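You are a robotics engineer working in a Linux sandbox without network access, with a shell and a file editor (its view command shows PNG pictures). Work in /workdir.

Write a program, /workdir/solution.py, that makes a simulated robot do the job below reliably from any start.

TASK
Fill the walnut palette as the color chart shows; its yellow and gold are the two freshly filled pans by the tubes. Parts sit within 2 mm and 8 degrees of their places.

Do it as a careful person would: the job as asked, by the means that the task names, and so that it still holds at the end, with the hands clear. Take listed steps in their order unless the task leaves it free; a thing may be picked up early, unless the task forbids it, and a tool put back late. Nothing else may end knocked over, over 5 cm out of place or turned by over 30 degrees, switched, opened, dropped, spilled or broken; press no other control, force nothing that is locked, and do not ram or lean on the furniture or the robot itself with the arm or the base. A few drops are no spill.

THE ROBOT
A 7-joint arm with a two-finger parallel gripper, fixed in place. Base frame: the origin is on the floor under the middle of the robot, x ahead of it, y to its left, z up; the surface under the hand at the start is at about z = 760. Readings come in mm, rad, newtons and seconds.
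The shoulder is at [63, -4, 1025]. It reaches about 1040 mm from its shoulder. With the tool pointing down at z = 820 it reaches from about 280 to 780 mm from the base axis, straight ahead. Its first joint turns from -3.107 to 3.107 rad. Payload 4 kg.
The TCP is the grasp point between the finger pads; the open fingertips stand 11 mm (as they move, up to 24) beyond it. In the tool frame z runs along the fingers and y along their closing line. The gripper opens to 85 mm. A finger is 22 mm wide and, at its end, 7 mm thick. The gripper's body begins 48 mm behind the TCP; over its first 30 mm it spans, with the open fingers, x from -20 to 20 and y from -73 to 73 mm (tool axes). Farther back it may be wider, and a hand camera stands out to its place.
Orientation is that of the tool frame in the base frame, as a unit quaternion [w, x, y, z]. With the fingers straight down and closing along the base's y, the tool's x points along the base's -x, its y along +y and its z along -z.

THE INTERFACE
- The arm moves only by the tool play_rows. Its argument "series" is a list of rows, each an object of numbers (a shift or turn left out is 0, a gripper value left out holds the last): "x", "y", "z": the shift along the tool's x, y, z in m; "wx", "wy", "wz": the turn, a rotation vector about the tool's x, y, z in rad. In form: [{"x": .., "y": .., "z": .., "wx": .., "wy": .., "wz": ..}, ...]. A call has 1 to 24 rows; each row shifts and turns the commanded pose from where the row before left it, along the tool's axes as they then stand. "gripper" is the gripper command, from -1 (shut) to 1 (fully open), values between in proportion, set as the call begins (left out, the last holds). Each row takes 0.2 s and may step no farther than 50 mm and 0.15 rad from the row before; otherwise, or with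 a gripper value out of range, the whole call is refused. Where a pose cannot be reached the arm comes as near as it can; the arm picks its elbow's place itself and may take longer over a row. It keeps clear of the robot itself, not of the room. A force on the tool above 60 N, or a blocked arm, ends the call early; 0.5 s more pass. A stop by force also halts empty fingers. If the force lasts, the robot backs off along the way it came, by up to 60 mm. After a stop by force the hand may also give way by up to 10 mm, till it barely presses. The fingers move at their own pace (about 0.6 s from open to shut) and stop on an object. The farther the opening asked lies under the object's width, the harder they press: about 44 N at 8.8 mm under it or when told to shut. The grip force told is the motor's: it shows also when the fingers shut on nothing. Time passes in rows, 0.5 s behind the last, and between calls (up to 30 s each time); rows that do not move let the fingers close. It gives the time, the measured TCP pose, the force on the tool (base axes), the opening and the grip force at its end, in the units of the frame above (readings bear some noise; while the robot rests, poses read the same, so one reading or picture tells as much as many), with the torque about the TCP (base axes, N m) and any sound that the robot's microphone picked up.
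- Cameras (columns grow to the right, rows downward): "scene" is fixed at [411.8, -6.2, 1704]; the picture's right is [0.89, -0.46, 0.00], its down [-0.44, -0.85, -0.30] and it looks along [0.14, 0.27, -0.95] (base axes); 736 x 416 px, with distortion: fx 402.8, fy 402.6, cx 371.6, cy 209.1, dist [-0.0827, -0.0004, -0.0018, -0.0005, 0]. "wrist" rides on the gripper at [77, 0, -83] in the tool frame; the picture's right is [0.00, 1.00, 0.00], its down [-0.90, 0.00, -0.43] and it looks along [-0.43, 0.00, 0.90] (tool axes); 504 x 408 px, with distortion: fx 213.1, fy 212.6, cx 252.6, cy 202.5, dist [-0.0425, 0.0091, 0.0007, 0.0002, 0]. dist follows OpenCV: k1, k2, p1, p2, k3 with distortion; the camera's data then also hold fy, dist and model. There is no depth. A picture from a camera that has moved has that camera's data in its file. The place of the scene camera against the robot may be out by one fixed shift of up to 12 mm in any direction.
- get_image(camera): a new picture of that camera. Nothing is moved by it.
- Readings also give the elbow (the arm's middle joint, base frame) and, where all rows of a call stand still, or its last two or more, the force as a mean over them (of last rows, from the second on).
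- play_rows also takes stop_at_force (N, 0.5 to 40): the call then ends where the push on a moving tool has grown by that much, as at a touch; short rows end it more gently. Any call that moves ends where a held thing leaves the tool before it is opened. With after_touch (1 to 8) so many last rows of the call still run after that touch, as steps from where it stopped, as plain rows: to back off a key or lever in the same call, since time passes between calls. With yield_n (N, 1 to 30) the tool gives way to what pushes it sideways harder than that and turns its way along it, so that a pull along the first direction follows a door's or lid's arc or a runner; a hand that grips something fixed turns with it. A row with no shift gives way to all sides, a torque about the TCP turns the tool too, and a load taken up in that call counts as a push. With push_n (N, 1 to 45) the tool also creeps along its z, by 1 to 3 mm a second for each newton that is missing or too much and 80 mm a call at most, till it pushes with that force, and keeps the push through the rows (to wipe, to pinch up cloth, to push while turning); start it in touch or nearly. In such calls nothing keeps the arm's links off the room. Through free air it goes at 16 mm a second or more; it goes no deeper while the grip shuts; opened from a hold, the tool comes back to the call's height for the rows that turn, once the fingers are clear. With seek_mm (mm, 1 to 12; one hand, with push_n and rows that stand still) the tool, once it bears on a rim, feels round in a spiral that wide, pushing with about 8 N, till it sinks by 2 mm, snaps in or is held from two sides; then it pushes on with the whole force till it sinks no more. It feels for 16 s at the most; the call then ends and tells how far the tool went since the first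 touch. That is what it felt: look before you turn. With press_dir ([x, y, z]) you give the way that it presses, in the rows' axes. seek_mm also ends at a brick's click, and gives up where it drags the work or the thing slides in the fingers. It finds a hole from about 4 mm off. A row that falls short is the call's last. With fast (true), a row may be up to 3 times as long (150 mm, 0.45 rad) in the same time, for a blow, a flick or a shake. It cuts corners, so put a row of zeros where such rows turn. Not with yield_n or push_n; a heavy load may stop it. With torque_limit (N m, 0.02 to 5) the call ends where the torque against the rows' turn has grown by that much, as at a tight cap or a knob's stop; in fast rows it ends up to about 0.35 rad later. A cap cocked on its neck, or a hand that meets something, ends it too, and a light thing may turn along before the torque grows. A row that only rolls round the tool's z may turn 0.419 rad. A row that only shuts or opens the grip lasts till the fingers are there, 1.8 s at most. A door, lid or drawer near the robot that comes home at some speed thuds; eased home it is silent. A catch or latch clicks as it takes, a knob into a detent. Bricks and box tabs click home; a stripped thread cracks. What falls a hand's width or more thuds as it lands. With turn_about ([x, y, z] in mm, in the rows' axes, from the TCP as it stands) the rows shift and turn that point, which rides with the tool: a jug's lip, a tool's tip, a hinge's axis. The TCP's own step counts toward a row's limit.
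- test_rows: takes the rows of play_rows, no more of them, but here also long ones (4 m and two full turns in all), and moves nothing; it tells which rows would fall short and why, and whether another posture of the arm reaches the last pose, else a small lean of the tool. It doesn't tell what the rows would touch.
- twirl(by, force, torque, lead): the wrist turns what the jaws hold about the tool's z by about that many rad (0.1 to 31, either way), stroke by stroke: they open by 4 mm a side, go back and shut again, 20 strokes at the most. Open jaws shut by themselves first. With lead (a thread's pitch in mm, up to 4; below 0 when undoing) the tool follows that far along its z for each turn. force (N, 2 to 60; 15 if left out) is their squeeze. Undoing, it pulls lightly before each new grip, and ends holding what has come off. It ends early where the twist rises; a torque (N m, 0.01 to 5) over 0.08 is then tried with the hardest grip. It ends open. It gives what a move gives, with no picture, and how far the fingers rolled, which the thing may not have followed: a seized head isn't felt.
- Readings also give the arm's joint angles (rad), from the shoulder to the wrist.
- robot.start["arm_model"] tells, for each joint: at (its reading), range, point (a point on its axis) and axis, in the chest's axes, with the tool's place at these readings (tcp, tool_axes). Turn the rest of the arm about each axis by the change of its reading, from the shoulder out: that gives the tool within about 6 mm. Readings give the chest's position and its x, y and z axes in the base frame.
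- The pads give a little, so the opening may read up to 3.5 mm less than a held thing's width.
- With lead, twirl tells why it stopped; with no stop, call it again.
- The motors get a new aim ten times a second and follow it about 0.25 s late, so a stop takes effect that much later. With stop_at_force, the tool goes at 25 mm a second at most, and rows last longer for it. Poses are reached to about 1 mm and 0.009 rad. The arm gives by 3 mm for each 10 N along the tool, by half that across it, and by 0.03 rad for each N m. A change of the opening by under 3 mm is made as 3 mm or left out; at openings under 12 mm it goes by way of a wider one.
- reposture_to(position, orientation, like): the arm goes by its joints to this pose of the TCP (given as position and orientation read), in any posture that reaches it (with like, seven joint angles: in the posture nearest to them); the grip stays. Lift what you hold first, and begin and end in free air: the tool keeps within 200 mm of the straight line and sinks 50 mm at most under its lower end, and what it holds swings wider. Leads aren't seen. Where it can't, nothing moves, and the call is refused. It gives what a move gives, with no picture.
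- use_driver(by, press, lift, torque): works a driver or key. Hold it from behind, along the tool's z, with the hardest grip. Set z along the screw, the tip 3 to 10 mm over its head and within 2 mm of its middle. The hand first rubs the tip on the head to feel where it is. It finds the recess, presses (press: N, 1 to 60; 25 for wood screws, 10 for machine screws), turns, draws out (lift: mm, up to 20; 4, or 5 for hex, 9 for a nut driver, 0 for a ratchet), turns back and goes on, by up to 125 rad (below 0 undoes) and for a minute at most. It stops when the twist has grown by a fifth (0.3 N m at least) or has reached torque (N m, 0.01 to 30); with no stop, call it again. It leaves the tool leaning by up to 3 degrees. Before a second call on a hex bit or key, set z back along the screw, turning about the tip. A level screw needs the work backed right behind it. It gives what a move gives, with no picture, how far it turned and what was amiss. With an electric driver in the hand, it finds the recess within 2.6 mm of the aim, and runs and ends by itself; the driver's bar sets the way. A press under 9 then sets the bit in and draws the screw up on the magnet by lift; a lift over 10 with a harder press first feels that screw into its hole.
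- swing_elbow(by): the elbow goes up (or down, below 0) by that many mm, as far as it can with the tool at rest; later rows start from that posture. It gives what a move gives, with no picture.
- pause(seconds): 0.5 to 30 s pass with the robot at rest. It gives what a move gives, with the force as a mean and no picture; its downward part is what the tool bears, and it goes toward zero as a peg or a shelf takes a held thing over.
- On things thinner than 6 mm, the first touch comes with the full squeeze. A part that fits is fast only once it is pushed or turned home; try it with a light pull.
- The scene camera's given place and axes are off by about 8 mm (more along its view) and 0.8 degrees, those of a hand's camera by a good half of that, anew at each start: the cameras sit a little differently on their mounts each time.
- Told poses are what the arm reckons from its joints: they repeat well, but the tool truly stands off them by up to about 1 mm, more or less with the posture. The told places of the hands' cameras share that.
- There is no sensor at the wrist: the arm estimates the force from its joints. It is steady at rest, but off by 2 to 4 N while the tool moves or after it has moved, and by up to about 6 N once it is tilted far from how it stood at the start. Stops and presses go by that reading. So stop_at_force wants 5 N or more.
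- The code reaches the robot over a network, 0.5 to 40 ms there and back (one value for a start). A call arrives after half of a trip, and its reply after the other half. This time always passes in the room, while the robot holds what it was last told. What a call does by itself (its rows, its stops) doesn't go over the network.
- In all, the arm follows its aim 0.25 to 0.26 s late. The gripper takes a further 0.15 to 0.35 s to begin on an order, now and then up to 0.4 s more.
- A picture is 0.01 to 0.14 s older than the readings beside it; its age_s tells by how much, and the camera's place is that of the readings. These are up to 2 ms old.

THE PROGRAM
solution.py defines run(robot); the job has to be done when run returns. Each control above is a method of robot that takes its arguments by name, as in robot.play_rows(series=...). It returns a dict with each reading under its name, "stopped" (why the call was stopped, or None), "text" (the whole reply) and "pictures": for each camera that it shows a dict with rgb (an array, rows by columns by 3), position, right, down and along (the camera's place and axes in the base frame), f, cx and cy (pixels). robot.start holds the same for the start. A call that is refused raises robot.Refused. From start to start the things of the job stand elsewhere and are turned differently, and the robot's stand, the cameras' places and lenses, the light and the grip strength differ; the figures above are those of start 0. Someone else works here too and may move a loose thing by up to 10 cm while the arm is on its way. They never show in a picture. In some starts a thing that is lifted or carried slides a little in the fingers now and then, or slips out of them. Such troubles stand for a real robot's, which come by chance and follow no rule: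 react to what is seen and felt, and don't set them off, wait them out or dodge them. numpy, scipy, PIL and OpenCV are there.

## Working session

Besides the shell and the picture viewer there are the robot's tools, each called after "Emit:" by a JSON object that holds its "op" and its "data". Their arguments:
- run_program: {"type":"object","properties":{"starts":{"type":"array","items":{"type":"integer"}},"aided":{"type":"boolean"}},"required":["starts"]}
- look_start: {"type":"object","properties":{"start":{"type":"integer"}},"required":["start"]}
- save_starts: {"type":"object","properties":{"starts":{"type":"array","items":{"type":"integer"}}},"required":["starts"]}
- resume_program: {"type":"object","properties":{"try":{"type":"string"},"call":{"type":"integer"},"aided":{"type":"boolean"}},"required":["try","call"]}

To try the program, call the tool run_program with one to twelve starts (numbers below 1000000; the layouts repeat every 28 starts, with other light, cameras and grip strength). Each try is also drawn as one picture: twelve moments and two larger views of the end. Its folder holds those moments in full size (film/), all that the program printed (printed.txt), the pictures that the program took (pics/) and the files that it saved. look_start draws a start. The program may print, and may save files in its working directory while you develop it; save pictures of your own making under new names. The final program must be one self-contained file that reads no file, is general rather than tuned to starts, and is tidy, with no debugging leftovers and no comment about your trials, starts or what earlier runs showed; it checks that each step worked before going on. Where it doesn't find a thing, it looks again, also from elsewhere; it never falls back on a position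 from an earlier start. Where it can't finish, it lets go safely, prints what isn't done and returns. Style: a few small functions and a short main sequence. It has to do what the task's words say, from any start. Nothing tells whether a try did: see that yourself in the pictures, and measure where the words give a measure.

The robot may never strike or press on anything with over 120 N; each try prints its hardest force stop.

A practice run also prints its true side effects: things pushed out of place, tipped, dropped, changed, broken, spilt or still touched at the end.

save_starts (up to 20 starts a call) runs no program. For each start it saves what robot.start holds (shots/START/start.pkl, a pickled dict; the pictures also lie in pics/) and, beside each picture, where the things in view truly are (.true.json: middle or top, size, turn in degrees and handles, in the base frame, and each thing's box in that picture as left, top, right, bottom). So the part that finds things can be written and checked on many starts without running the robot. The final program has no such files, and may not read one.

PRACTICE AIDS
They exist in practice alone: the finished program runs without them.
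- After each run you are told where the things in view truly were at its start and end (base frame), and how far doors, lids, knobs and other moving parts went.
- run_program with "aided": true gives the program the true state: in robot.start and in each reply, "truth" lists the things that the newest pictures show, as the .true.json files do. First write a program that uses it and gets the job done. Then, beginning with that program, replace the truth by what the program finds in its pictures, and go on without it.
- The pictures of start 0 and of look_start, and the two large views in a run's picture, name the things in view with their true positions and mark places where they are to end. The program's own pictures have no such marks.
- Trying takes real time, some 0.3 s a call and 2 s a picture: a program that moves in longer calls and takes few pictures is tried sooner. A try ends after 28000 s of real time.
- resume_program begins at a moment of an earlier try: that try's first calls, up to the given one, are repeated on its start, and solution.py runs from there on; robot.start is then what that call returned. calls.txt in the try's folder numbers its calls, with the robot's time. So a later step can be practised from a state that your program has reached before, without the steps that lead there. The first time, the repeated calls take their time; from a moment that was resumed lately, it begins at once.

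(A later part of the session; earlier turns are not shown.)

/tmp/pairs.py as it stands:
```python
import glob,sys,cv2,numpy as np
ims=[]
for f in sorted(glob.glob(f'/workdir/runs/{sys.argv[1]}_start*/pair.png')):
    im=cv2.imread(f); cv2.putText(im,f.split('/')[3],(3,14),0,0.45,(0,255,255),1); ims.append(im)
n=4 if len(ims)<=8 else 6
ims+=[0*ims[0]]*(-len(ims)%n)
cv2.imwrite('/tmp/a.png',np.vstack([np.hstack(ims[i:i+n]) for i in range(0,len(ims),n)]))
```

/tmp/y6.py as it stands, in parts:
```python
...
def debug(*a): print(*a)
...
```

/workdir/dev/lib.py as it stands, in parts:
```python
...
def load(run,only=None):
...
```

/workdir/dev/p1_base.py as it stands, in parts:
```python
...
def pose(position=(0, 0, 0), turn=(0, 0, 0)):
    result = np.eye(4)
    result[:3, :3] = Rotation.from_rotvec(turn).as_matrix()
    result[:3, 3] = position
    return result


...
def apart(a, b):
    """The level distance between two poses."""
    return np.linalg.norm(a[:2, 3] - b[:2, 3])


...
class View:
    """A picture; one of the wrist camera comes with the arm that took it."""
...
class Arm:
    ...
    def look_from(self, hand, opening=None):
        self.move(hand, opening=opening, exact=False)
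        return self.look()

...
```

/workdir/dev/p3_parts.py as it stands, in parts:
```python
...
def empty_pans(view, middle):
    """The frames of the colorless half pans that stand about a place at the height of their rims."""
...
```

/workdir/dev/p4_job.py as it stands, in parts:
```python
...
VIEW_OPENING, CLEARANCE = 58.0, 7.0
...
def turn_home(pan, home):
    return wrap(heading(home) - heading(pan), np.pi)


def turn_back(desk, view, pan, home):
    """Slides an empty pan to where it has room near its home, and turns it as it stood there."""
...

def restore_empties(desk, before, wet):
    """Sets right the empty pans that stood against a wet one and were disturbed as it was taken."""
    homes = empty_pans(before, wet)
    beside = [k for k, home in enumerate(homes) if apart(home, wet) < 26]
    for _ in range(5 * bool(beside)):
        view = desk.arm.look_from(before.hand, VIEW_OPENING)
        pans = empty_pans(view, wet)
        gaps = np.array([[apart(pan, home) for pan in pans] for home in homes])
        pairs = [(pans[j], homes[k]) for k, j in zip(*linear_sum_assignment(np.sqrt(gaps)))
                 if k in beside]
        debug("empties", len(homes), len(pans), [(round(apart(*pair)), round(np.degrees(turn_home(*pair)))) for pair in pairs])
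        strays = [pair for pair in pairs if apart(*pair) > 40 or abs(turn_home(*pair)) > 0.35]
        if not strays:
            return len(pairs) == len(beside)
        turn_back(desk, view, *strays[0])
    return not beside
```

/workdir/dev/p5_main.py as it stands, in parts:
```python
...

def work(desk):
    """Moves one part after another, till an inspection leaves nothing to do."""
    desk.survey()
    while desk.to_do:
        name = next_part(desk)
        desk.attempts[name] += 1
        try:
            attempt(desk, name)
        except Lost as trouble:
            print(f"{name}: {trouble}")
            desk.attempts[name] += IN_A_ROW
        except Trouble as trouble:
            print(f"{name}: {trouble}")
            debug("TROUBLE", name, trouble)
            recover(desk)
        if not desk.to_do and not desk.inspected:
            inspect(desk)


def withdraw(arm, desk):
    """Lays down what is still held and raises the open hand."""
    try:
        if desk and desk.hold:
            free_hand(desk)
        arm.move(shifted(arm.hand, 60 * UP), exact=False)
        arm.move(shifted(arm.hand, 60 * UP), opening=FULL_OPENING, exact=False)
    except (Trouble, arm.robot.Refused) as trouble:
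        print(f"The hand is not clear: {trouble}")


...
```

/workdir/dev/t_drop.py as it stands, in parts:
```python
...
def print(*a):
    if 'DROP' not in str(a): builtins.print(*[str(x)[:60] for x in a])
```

Emit:
{"op": "run_program", "data": {"starts": [7002,7006,7014,7027]}}

```text
start 7002: the program ran to its end; ended at 126 s after 73 calls; force stops 0; side effects: none; picture: runs/067_start7002/film.png
truly, at the start (base frame, mm): arylide yellow deep half pan middle [486.0, 370.0, 765.0], turned 159.0 degrees; quinacridone gold half pan middle [592.0, 324.0, 765.0], turned 57.0 degrees; scarlet half pan middle [686.0, 107.0, 768.0], turned -58.0 degrees; rose half pan middle [364.0, 284.0, 771.0], turned 145.0 degrees; violet half pan middle [733.0, 6.0, 771.0], turned 170.0 degrees; cobalt half pan middle [528.0, -42.0, 771.0], turned 145.0 degrees; olive half pan middle [366.0, 366.0, 771.0], turned 54.0 degrees; slate half pan middle [306.0, 182.0, 771.0], turned -172.0 degrees; lemon whole pan middle [692.0, -50.0, 771.0], turned 90.0 degrees; orange whole pan middle [398.0, 335.0, 771.0], turned 42.0 degrees; crimson whole pan middle [611.0, 31.0, 771.0], turned 48.0 degrees; prussian whole pan middle [310.0, 357.0, 770.0], turned 32.0 degrees; turquoise whole pan middle [564.0, -71.0, 771.0], turned 107.0 degrees; emerald whole pan middle [306.0, 243.0, 771.0], turned 51.0 degrees; chestnut whole pan middle [430.0, 303.0, 771.0], turned 36.0 degrees; black whole pan middle [643.0, 0.0, 771.0], turned 54.0 degrees
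truly, at the end (base frame, mm): arylide yellow deep half pan middle [486.0, 370.0, 765.0], turned 159.0 degrees; quinacridone gold half pan middle [370.0, 234.0, 771.0], turned 45.0 degrees; scarlet half pan middle [686.0, 108.0, 768.0], turned -58.0 degrees; rose half pan middle [364.0, 284.0, 771.0], turned 145.0 degrees; violet half pan middle [733.0, 6.0, 771.0], turned 170.0 degrees; cobalt half pan middle [528.0, -42.0, 771.0], turned 145.0 degrees; olive half pan middle [366.0, 366.0, 771.0], turned 54.0 degrees; slate half pan middle [306.0, 182.0, 771.0], turned -172.0 degrees; lemon whole pan middle [692.0, -50.0, 771.0], turned 90.0 degrees; orange whole pan middle [398.0, 335.0, 771.0], turned 42.0 degrees; crimson whole pan middle [611.0, 31.0, 771.0], turned 48.0 degrees; prussian whole pan middle [310.0, 357.0, 770.0], turned 32.0 degrees; turquoise whole pan middle [564.0, -71.0, 771.0], turned 107.0 degrees; emerald whole pan middle [306.0, 243.0, 771.0], turned 51.0 degrees; chestnut whole pan middle [430.0, 303.0, 771.0], turned 36.0 degrees; black whole pan middle [643.0, 0.0, 771.0], turned 54.0 degrees
True
empties 4 4 [(1, -3), (4, -69)]
stroke 0.1 [-2.  0.  8.] [-7.4  3.1  0. ] -69
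empties 4 4 [(2, -6), (6, 0)]
The palette is filled.

start 7006: the program ran to its end; ended at 108 s after 64 calls; force stops 0; side effects: none; picture: runs/067_start7006/film.png
truly, at the start (base frame, mm): arylide yellow deep half pan middle [596.0, 66.0, 765.0], turned -36.0 degrees; quinacridone gold half pan middle [598.0, 10.0, 765.0], turned 12.0 degrees; scarlet half pan middle [462.0, -222.0, 771.0], turned -170.0 degrees; rose half pan middle [429.0, 164.0, 771.0], turned 80.0 degrees; violet half pan middle [468.0, -300.0, 771.0], turned -2.0 degrees; cobalt half pan middle [338.0, -210.0, 771.0], turned -2.0 degrees; olive half pan middle [483.0, 236.0, 769.0], turned 143.0 degrees; slate half pan middle [338.0, 110.0, 771.0], turned 2.0 degrees; lemon whole pan middle [379.0, -307.0, 771.0], turned -138.0 degrees; orange whole pan middle [511.0, 174.0, 769.0], turned 24.0 degrees; crimson whole pan middle [404.0, -210.0, 771.0], turned 3.0 degrees; prussian whole pan middle [436.0, 239.0, 769.0], turned 38.0 degrees; turquoise whole pan middle [345.0, -244.0, 771.0], turned 18.0 degrees; emerald whole pan middle [300.0, 159.0, 771.0], turned 96.0 degrees; chestnut whole pan middle [468.0, 110.0, 771.0], turned -9.0 degrees; black whole pan middle [404.0, -255.0, 771.0], turned 9.0 degrees
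truly, at the end (base frame, mm): arylide yellow deep half pan middle [596.0, 66.0, 765.0], turned -36.0 degrees; quinacridone gold half pan middle [391.0, 170.0, 771.0], turned 1.0 degrees; rose half pan middle [429.0, 164.0, 771.0], turned 80.0 degrees; olive half pan middle [483.0, 236.0, 769.0], turned 144.0 degrees; slate half pan middle [338.0, 110.0, 771.0], turned 2.0 degrees; orange whole pan middle [511.0, 174.0, 769.0], turned 24.0 degrees; prussian whole pan middle [436.0, 239.0, 769.0], turned 38.0 degrees; emerald whole pan middle [300.0, 159.0, 771.0], turned 96.0 degrees; chestnut whole pan middle [468.0, 110.0, 771.0], turned -9.0 degrees; buff half pan middle [419.0, 127.0, 771.0], turned 97.0 degrees; pocket brush middle [323.0, -25.0, 777.0], turned 0.0 degrees; quinacridone burnt orange half pan middle [604.0, 19.0, 765.0], turned -36.0 degrees; quinacridone red half pan middle [617.0, -1.0, 765.0], turned -95.0 degrees; arylide yellow deep tube middle [674.0, 63.0, 768.0], turned -105.0 degrees; quinacridone burnt orange tube middle [667.0, 22.0, 768.0], turned -98.0 degrees; naphthol red half pan middle [608.0, -20.0, 765.0], turned -92.0 degrees
True
empties 4 4 [(1, -3), (11, -15)]
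The palette is filled.

start 7014: the program ran to its end; ended at 125 s after 72 calls; force stops 0; side effects: none; picture: runs/067_start7014/film.png
truly, at the start (base frame, mm): arylide yellow deep half pan middle [415.0, 596.0, 765.0], turned 27.0 degrees; quinacridone gold half pan middle [522.0, 536.0, 765.0], turned 57.0 degrees; scarlet half pan middle [585.0, 288.0, 771.0], turned 46.0 degrees; rose half pan middle [282.0, 501.0, 771.0], turned 42.0 degrees; violet half pan middle [669.0, 260.0, 768.0], turned 141.0 degrees; cobalt half pan middle [494.0, 197.0, 771.0], turned 43.0 degrees; olive half pan middle [296.0, 578.0, 771.0], turned 54.0 degrees; slate half pan middle [254.0, 422.0, 771.0], turned -42.0 degrees; lemon whole pan middle [628.0, 190.0, 771.0], turned -16.0 degrees; orange whole pan middle [372.0, 564.0, 769.0], turned -93.0 degrees; crimson whole pan middle [540.0, 243.0, 771.0], turned 48.0 degrees; prussian whole pan middle [198.0, 536.0, 769.0], turned -151.0 degrees; turquoise whole pan middle [486.0, 141.0, 771.0], turned -84.0 degrees; emerald whole pan middle [206.0, 461.0, 771.0], turned -4.0 degrees; chestnut whole pan middle [382.0, 516.0, 771.0], turned -130.0 degrees; black whole pan middle [572.0, 211.0, 771.0], turned 54.0 degrees
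truly, at the end (base frame, mm): arylide yellow deep half pan middle [415.0, 596.0, 765.0], turned 27.0 degrees; quinacridone gold half pan middle [330.0, 518.0, 771.0], turned 45.0 degrees; scarlet half pan middle [585.0, 289.0, 771.0], turned 46.0 degrees; rose half pan middle [282.0, 501.0, 771.0], turned 42.0 degrees; violet half pan middle [669.0, 261.0, 768.0], turned 142.0 degrees; cobalt half pan middle [494.0, 197.0, 771.0], turned 43.0 degrees; olive half pan middle [296.0, 578.0, 771.0], turned 54.0 degrees; slate half pan middle [254.0, 422.0, 771.0], turned -42.0 degrees; lemon whole pan middle [628.0, 190.0, 771.0], turned -16.0 degrees; orange whole pan middle [372.0, 564.0, 769.0], turned -93.0 degrees; crimson whole pan middle [540.0, 243.0, 771.0], turned 48.0 degrees; prussian whole pan middle [198.0, 535.0, 768.0], turned -149.0 degrees; turquoise whole pan middle [486.0, 141.0, 771.0], turned -84.0 degrees; emerald whole pan middle [206.0, 461.0, 771.0], turned -4.0 degrees; chestnut whole pan middle [382.0, 516.0, 771.0], turned -130.0 degrees; black whole pan middle [572.0, 211.0, 771.0], turned 54.0 degrees
True
empties 5 5 [(1, -3), (2, 21)]
stroke 0.1 [-1. -1.  3.] [-3.7  1.5  0. ] 21
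empties 5 5 [(1, -3), (6, 3)]
The palette is filled.

start 7027: the program ran to its end; ended at 126 s after 72 calls; force stops 0; side effects: none; picture: runs/067_start7027/film.png
truly, at the start (base frame, mm): arylide yellow deep half pan middle [451.0, 391.0, 765.0], turned -137.0 degrees; quinacridone gold half pan middle [451.0, 465.0, 765.0], turned 57.0 degrees; scarlet half pan middle [515.0, 218.0, 771.0], turned 46.0 degrees; rose half pan middle [241.0, 453.0, 771.0], turned -95.0 degrees; violet half pan middle [578.0, 154.0, 771.0], turned 43.0 degrees; cobalt half pan middle [429.0, 148.0, 771.0], turned -11.0 degrees; olive half pan middle [225.0, 508.0, 771.0], turned 54.0 degrees; slate half pan middle [147.0, 321.0, 768.0], turned -68.0 degrees; lemon whole pan middle [554.0, 117.0, 771.0], turned -111.0 degrees; orange whole pan middle [274.0, 511.0, 769.0], turned 138.0 degrees; crimson whole pan middle [470.0, 173.0, 771.0], turned 48.0 degrees; prussian whole pan middle [196.0, 487.0, 771.0], turned 123.0 degrees; turquoise whole pan middle [429.0, 58.0, 771.0], turned 79.0 degrees; emerald whole pan middle [176.0, 405.0, 771.0], turned 56.0 degrees; chestnut whole pan middle [301.0, 450.0, 771.0], turned -142.0 degrees; black whole pan middle [501.0, 141.0, 771.0], turned 54.0 degrees
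truly, at the end (base frame, mm): arylide yellow deep half pan middle [451.0, 391.0, 765.0], turned -137.0 degrees; quinacridone gold half pan middle [209.0, 444.0, 771.0], turned 45.0 degrees; scarlet half pan middle [515.0, 218.0, 771.0], turned 46.0 degrees; rose half pan middle [241.0, 453.0, 771.0], turned -95.0 degrees; violet half pan middle [578.0, 154.0, 771.0], turned 43.0 degrees; cobalt half pan middle [429.0, 148.0, 771.0], turned -11.0 degrees; olive half pan middle [225.0, 508.0, 771.0], turned 54.0 degrees; slate half pan middle [147.0, 321.0, 768.0], turned -68.0 degrees; lemon whole pan middle [554.0, 117.0, 771.0], turned -111.0 degrees; orange whole pan middle [274.0, 511.0, 769.0], turned 138.0 degrees; crimson whole pan middle [470.0, 173.0, 771.0], turned 48.0 degrees; prussian whole pan middle [196.0, 487.0, 771.0], turned 123.0 degrees; turquoise whole pan middle [429.0, 58.0, 771.0], turned 79.0 degrees; emerald whole pan middle [176.0, 405.0, 771.0], turned 56.0 degrees; chestnut whole pan middle [301.0, 450.0, 771.0], turned -142.0 degrees; black whole pan middle [501.0, 141.0, 771.0], turned 54.0 degrees
True
empties 4 4 [(1, -3), (5, -60)]
stroke -0.4 [1. 0. 2.] [-5.7  5.7  0. ] -60
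!! play_rows stopped in row 19: the held thing left the tool; the commanded pose is now the measured one
empties 4 4 [(1, -3), (3, -12)]
The palette is filled.
```

```bash
cd /workdir; python3 /tmp/pairs.py 067; cat runs/067_start7027/calls.txt | tail -22 | cut -c1-200
```

```text
51 92.8 s play_rows
52 92.8 s get_image
53 95.0 s play_rows
54 96.9 s play_rows
55 97.6 s play_rows
56 99.5 s play_rows
57 100.4 s play_rows
58 101.9 s play_rows
59 105.5 s play_rows
60 105.6 s get_image
61 109.2 s play_rows
62 110.5 s play_rows
63 113.4 s play_rows
64 114.3 s play_rows
65 118.5 s play_rows
66 120.2 s play_rows
67 121.8 s play_rows
68 121.8 s get_image
69 123.2 s play_rows
70 123.2 s get_image
71 124.4 s play_rows
72 125.5 s play_rows
```

View /tmp/a.png

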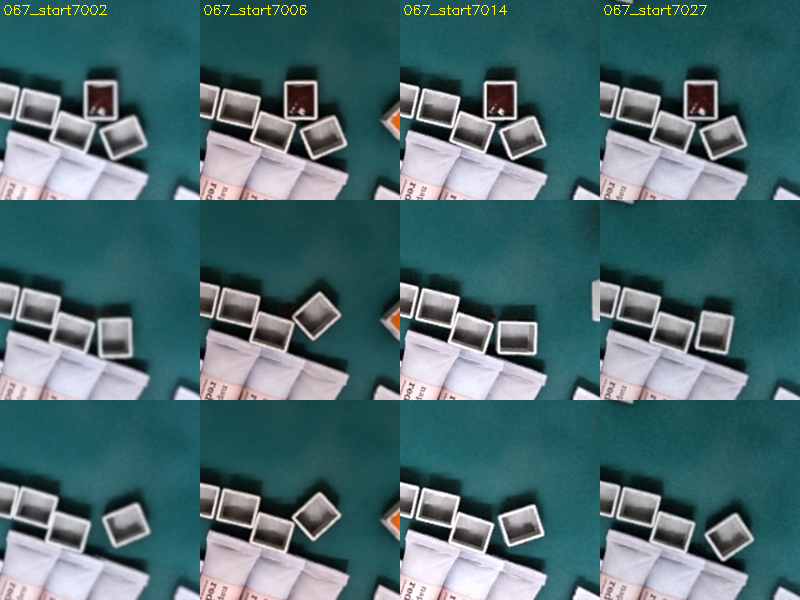

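```bash
cd /workdir; python3 - <<'E'
p='/workdir/dev/p4_job.py'; s=open(p).read()
s=s[:s.index('def restore_empties')]+'''def restore_empty(desk, before, wet, homes, k):
    """Sees that the empty pan of one of these homes stands as it did, and sets it right if not."""
    for side in (0, 0, 25, -25, 0):
        view = desk.arm.look_from(before.hand @ pose((0, side, 0)), VIEW_OPENING)
        pans = empty_pans(view, wet)
        gaps = np.array([[apart(pan, home) for pan in pans] for home in homes])
        owner = dict(zip(*linear_sum_assignment(np.sqrt(gaps)))).get(k)
        debug("empties", len(homes), len(pans), owner is not None and (round(gaps[k, owner]), round(np.degrees(turn_home(pans[owner], homes[k])))))
        if owner is None or gaps[k, owner] > 65:
            continue
        if gaps[k, owner] < 40 and abs(turn_home(pans[owner], homes[k])) < np.radians(20):
            return
        turn_back(desk, view, pans[owner], homes[k])
    print("An empty pan is not seen to stand as it did.")
'''
open(p,'w').write(s)
p='/workdir/dev/p5_main.py'; s=open(p).read()
s=s.replace('''def withdraw(arm, desk):''','''def tidy(desk):
    """Looks after the empty pans that stood against a wet one when that was taken."""
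    for before, wet in desk.untouched.values():
        homes = [home for home in empty_pans(before, wet) if apart(home, wet) > 8]
        for k, home in enumerate(homes):
            if apart(home, wet) < 26:
                restore_empty(desk, before, wet, homes, k)


def withdraw(arm, desk):''').replace("        work(desk)\n","        work(desk)\n        tidy(desk)\n")
open(p,'w').write(s)
E
cat dev/build.sh dev/final.py; cat dev/t_job.py; cat /tmp/ends.py
```

```text
cd /workdir/dev; cat p[0-9]_*.py dbg.py t_job.py > ../solution.py; python3 -m pyflakes ../solution.py 2>/dev/null | head; python3 -c "import ast;ast.parse(open('../solution.py').read())"
import glob,re,ast,collections
parts=[open(f).read().strip('\n') for f in sorted(glob.glob('/workdir/dev/p[0-9]_*.py'))]
src='\n\n\n'.join(parts)+'\n'
src=''.join(l for l in src.splitlines(True) if not re.match(r'\s*debug(_drift)?\(',l))
assert 'debug' not in src
t=ast.parse(src)
loads=collections.Counter(n.id for n in ast.walk(t) if isinstance(n,ast.Name) and isinstance(n.ctx,ast.Load))
attrs=collections.Counter(n.attr for n in ast.walk(t) if isinstance(n,ast.Attribute) and isinstance(n.ctx,ast.Load))
for n in ast.walk(t):
    if isinstance(n,(ast.FunctionDef,ast.ClassDef)) and not loads[n.name] and not attrs[n.name] and n.name not in('run','__init__'): print('unused',n.name)
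    if isinstance(n,ast.FunctionDef):
        st={m.id for m in ast.walk(n) if isinstance(m,ast.Name) and isinstance(m.ctx,ast.Store)}|{a.arg for a in n.args.args}
        ld={m.id for m in ast.walk(n) if isinstance(m,ast.Name) and isinstance(m.ctx,ast.Load)}
        if st-ld-{'_'}: print('unused in',n.name,st-ld-{'_'})
for n in t.body:
    if isinstance(n,ast.Assign):
        for m in ast.walk(n.targets[0]):
            if isinstance(m,ast.Name) and not loads[m.id]: print('unused',m.id)
for i,l in enumerate(src.splitlines()):
    if len(l)>100: print('long',i,l)
open('/workdir/solution.py','w').write(src); print(len(src.splitlines()),'lines')
_run, _work = run, work
KEEP = {}
def work(desk):
    KEEP['desk'] = desk
    _work(desk)
def run(robot):
    robot = Tap(robot)
    try:
        _run(robot)
    finally:
        desk = KEEP.get('desk')
        dump(mount=desk and desk.arm.mount, palette=desk and desk.palette)
import glob,sys,cv2,numpy as np,os
ims=[]
for d in sorted(glob.glob(f'/workdir/runs/{sys.argv[1]}_start*')):
    f=sorted(glob.glob(d+'/pics/*_wrist.png'),key=lambda s:int(os.path.basename(s).split('_')[0]))[-1]
    im=cv2.imread(f)[20:250]
    im=np.clip(im*(110/im.mean())**0.6,0,255).astype(np.uint8)
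    cv2.putText(im,d.split('start')[-1],(5,20),0,0.6,(255,255,255),2); ims.append(im)
ims+=[0*ims[0]]*(-len(ims)%3)
cv2.imwrite('/tmp/a.png',np.vstack([np.hstack(ims[i:i+3]) for i in range(0,len(ims),3)]))
```

```bash
cd /workdir; python3 dev/final.py; cat > /tmp/r10.py <<'E'
exec(open('/workdir/dev/lib.py').read())
W=pickle.load(open('/tmp/wet.pkl','rb'))
print(type(W),len(W)); w=W[0]; print([type(x) for x in w] if not isinstance(w,dict) else w.keys())
E
python3 /tmp/r10.py; grep -l "wet.pkl" /tmp/*.py; grep -h "wet.pkl" /tmp/*.py | head; grep -h -B12 "dump.*wet.pkl" /tmp/*.py | head -30
```

```text
long 815     """The frames of the colorless half pans that stand about a place at the height of their rims."""
1526 lines
<class 'list'> 131
[<class 'str'>, <class 'str'>, <class 'list'>, <class 'numpy.ndarray'>, <class 'numpy.ndarray'>]
/tmp/r10.py
/tmp/r5.py
/tmp/r6.py
/tmp/r8.py
W=pickle.load(open('/tmp/wet.pkl','rb'))
pickle.dump([(r,n,[v.__dict__ for v in vs],p,f) for r,n,vs,p,f in keep],open('/tmp/wet.pkl','wb'))
K=pickle.load(open('/tmp/wet.pkl','rb')); ims=[]
K=pickle.load(open('/tmp/wet.pkl','rb')); ims=[]
        sg=[int(re.search(r' p(\d+)',l)[1]) for l in L[:i] if f'sight {nm}' in l]
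        if not sg: continue
        try: d=load(run,only=[sg[-1],p])
        except Exception as e: continue
        if d.get('mount') is None: continue
        vs=[d['log'][k]['view'] for k in (sg[-1],p)]
        desk=Desk(None,d['palette']); desk.filled={n:PARTS[n].seat for n in JOB if n!=nm}
        s=desk.likeliest(nm,desk.loose_parts(vs[0]))
        if s is None or s.name!=nm: continue
        frame,share=measure(vs,nm,level_guesses(nm,s.frame)); frame=levelled(desk,nm,frame)
        keep.append((run,nm,vs,d['palette'],frame))
        print(run,nm,share,L[i],flush=True)
pickle.dump([(r,n,[v.__dict__ for v in vs],p,f) for r,n,vs,p,f in keep],open('/tmp/wet.pkl','wb'))
```

```bash
cd /workdir; sed -i 's/"""The frames of the colorless half pans that stand about a place at the height of their rims."""/"""The frames of the colorless half pans about a place that lies at the height of their rims."""/' dev/p3_parts.py
sed -i 's/"""The frames of the colorless half pans about a place that lies at the height of their rims."""/"""The frames of the colorless half pans around a place at the height of their rims."""/' dev/p3_parts.py
cat > /tmp/r10.py <<'E'
exec(open('/workdir/dev/lib.py').read())
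import collections
W=pickle.load(open('/tmp/wet.pkl','rb'))
res=collections.defaultdict(list)
for run,nm,vs,p,f in W:
    v=View.__new__(View); v.__dict__.update(vs[0])
    h=[x for x in empty_pans(v,f)]
    d=sorted(round(apart(x,f)) for x in h)
    res[(int(run.split('start')[1])%28,nm)].append(tuple(d))
for k in sorted(res): print(k,*[' '.join(map(str,d))+' |' for d in res[k]])
E
python3 /tmp/r10.py
```

```text
(0, 'gold') 81 | 80 | 80 | 80 |
(0, 'yellow') 51 76 92 | 51 75 92 | 51 75 92 | 51 76 92 |
(1, 'gold') 47 52 52 64 67 83 86 |
(1, 'yellow')  |
(2, 'gold') 22 22 31 52 | 22 22 31 52 78 |
(2, 'yellow')  |  |
(3, 'gold') 54 55 61 64 76 | 54 55 61 64 76 |
(3, 'yellow') 42 55 62 80 | 42 55 63 81 |
(4, 'gold') 56 56 67 70 |
(4, 'yellow') 93 |
(5, 'gold')  |
(5, 'yellow') 83 |
(6, 'gold') 22 22 31 52 | 22 22 31 52 |
(6, 'yellow') 45 70 | 45 70 |
(7, 'gold') 79 87 104 | 79 87 104 | 78 87 104 | 79 87 104 |  |  |
(7, 'yellow') 70 93 | 70 93 | 69 93 | 70 93 | 69 93 | 69 93 |
(8, 'gold') 46 65 77 | 47 65 77 |
(8, 'yellow') 60 61 72 73 83 84 | 61 62 72 74 85 |
(9, 'gold')  |  |  |  |  |
(9, 'yellow') 64 66 71 73 87 88 | 64 66 70 72 87 87 94 | 64 66 71 72 81 87 88 | 64 65 71 72 81 87 88 | 63 65 70 71 78 87 |
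(10, 'gold') 44 57 65 | 44 57 64 82 |
(10, 'yellow') 56 80 | 56 80 |
(11, 'gold')  | 76 79 97 |
(11, 'yellow') 71 81 | 81 |
(12, 'gold') 21 22 31 51 | 21 22 31 51 |
(12, 'yellow') 73 87 | 73 87 |
(13, 'gold') 54 59 61 65 84 | 55 59 61 65 84 |
(13, 'yellow') 58 | 59 |
(14, 'gold') 22 22 31 52 78 | 22 22 31 52 78 | 21 22 31 52 78 |
(14, 'yellow')  |  |  |
(15, 'gold') 22 22 31 52 | 22 22 31 52 |
(15, 'yellow') 61 | 61 | 61 |
(16, 'gold')  | 83 |  |  |  |  |
(16, 'yellow') 67 69 71 79 82 86 98 | 67 69 71 79 81 85 98 | 67 69 70 79 81 88 | 67 69 70 79 81 86 | 67 69 70 79 81 92 98 | 67 69 71 80 81 85 98 |
(17, 'gold') 77 | 77 | 78 | 77 | 77 |
(17, 'yellow') 76 96 | 76 96 | 76 96 | 76 96 | 76 96 |
(18, 'gold') 22 22 31 52 78 | 21 22 31 52 |
(18, 'yellow')  |  |
(19, 'gold')  |  |
(19, 'yellow') 60 66 67 70 88 | 60 66 67 69 87 |
(20, 'gold') 57 57 67 71 | 58 59 67 72 |
(20, 'yellow') 82 | 82 |
(21, 'gold') 64 78 81 | 64 78 81 |
(21, 'yellow')  |  |
(22, 'gold') 45 50 51 63 69 80 |
(22, 'yellow')  |
(23, 'gold') 22 22 31 52 | 22 22 31 52 78 |
(23, 'yellow') 50 52 63 65 76 | 50 52 63 65 74 |
(24, 'gold') 68 |
(24, 'yellow')  |
(25, 'gold') 48 65 75 |
(25, 'yellow') 64 64 70 81 |
(26, 'gold')  |
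(26, 'yellow') 68 70 |
(27, 'gold') 21 22 31 52 |
(27, 'yellow') 63 67 67 76 78 81 83 83 |
```

```bash
cd /workdir; python3 dev/final.py; cp solution.py final_v3.py; rm -rf dev_bak7; cp -r dev dev_bak7
```

```text
1526 lines
```

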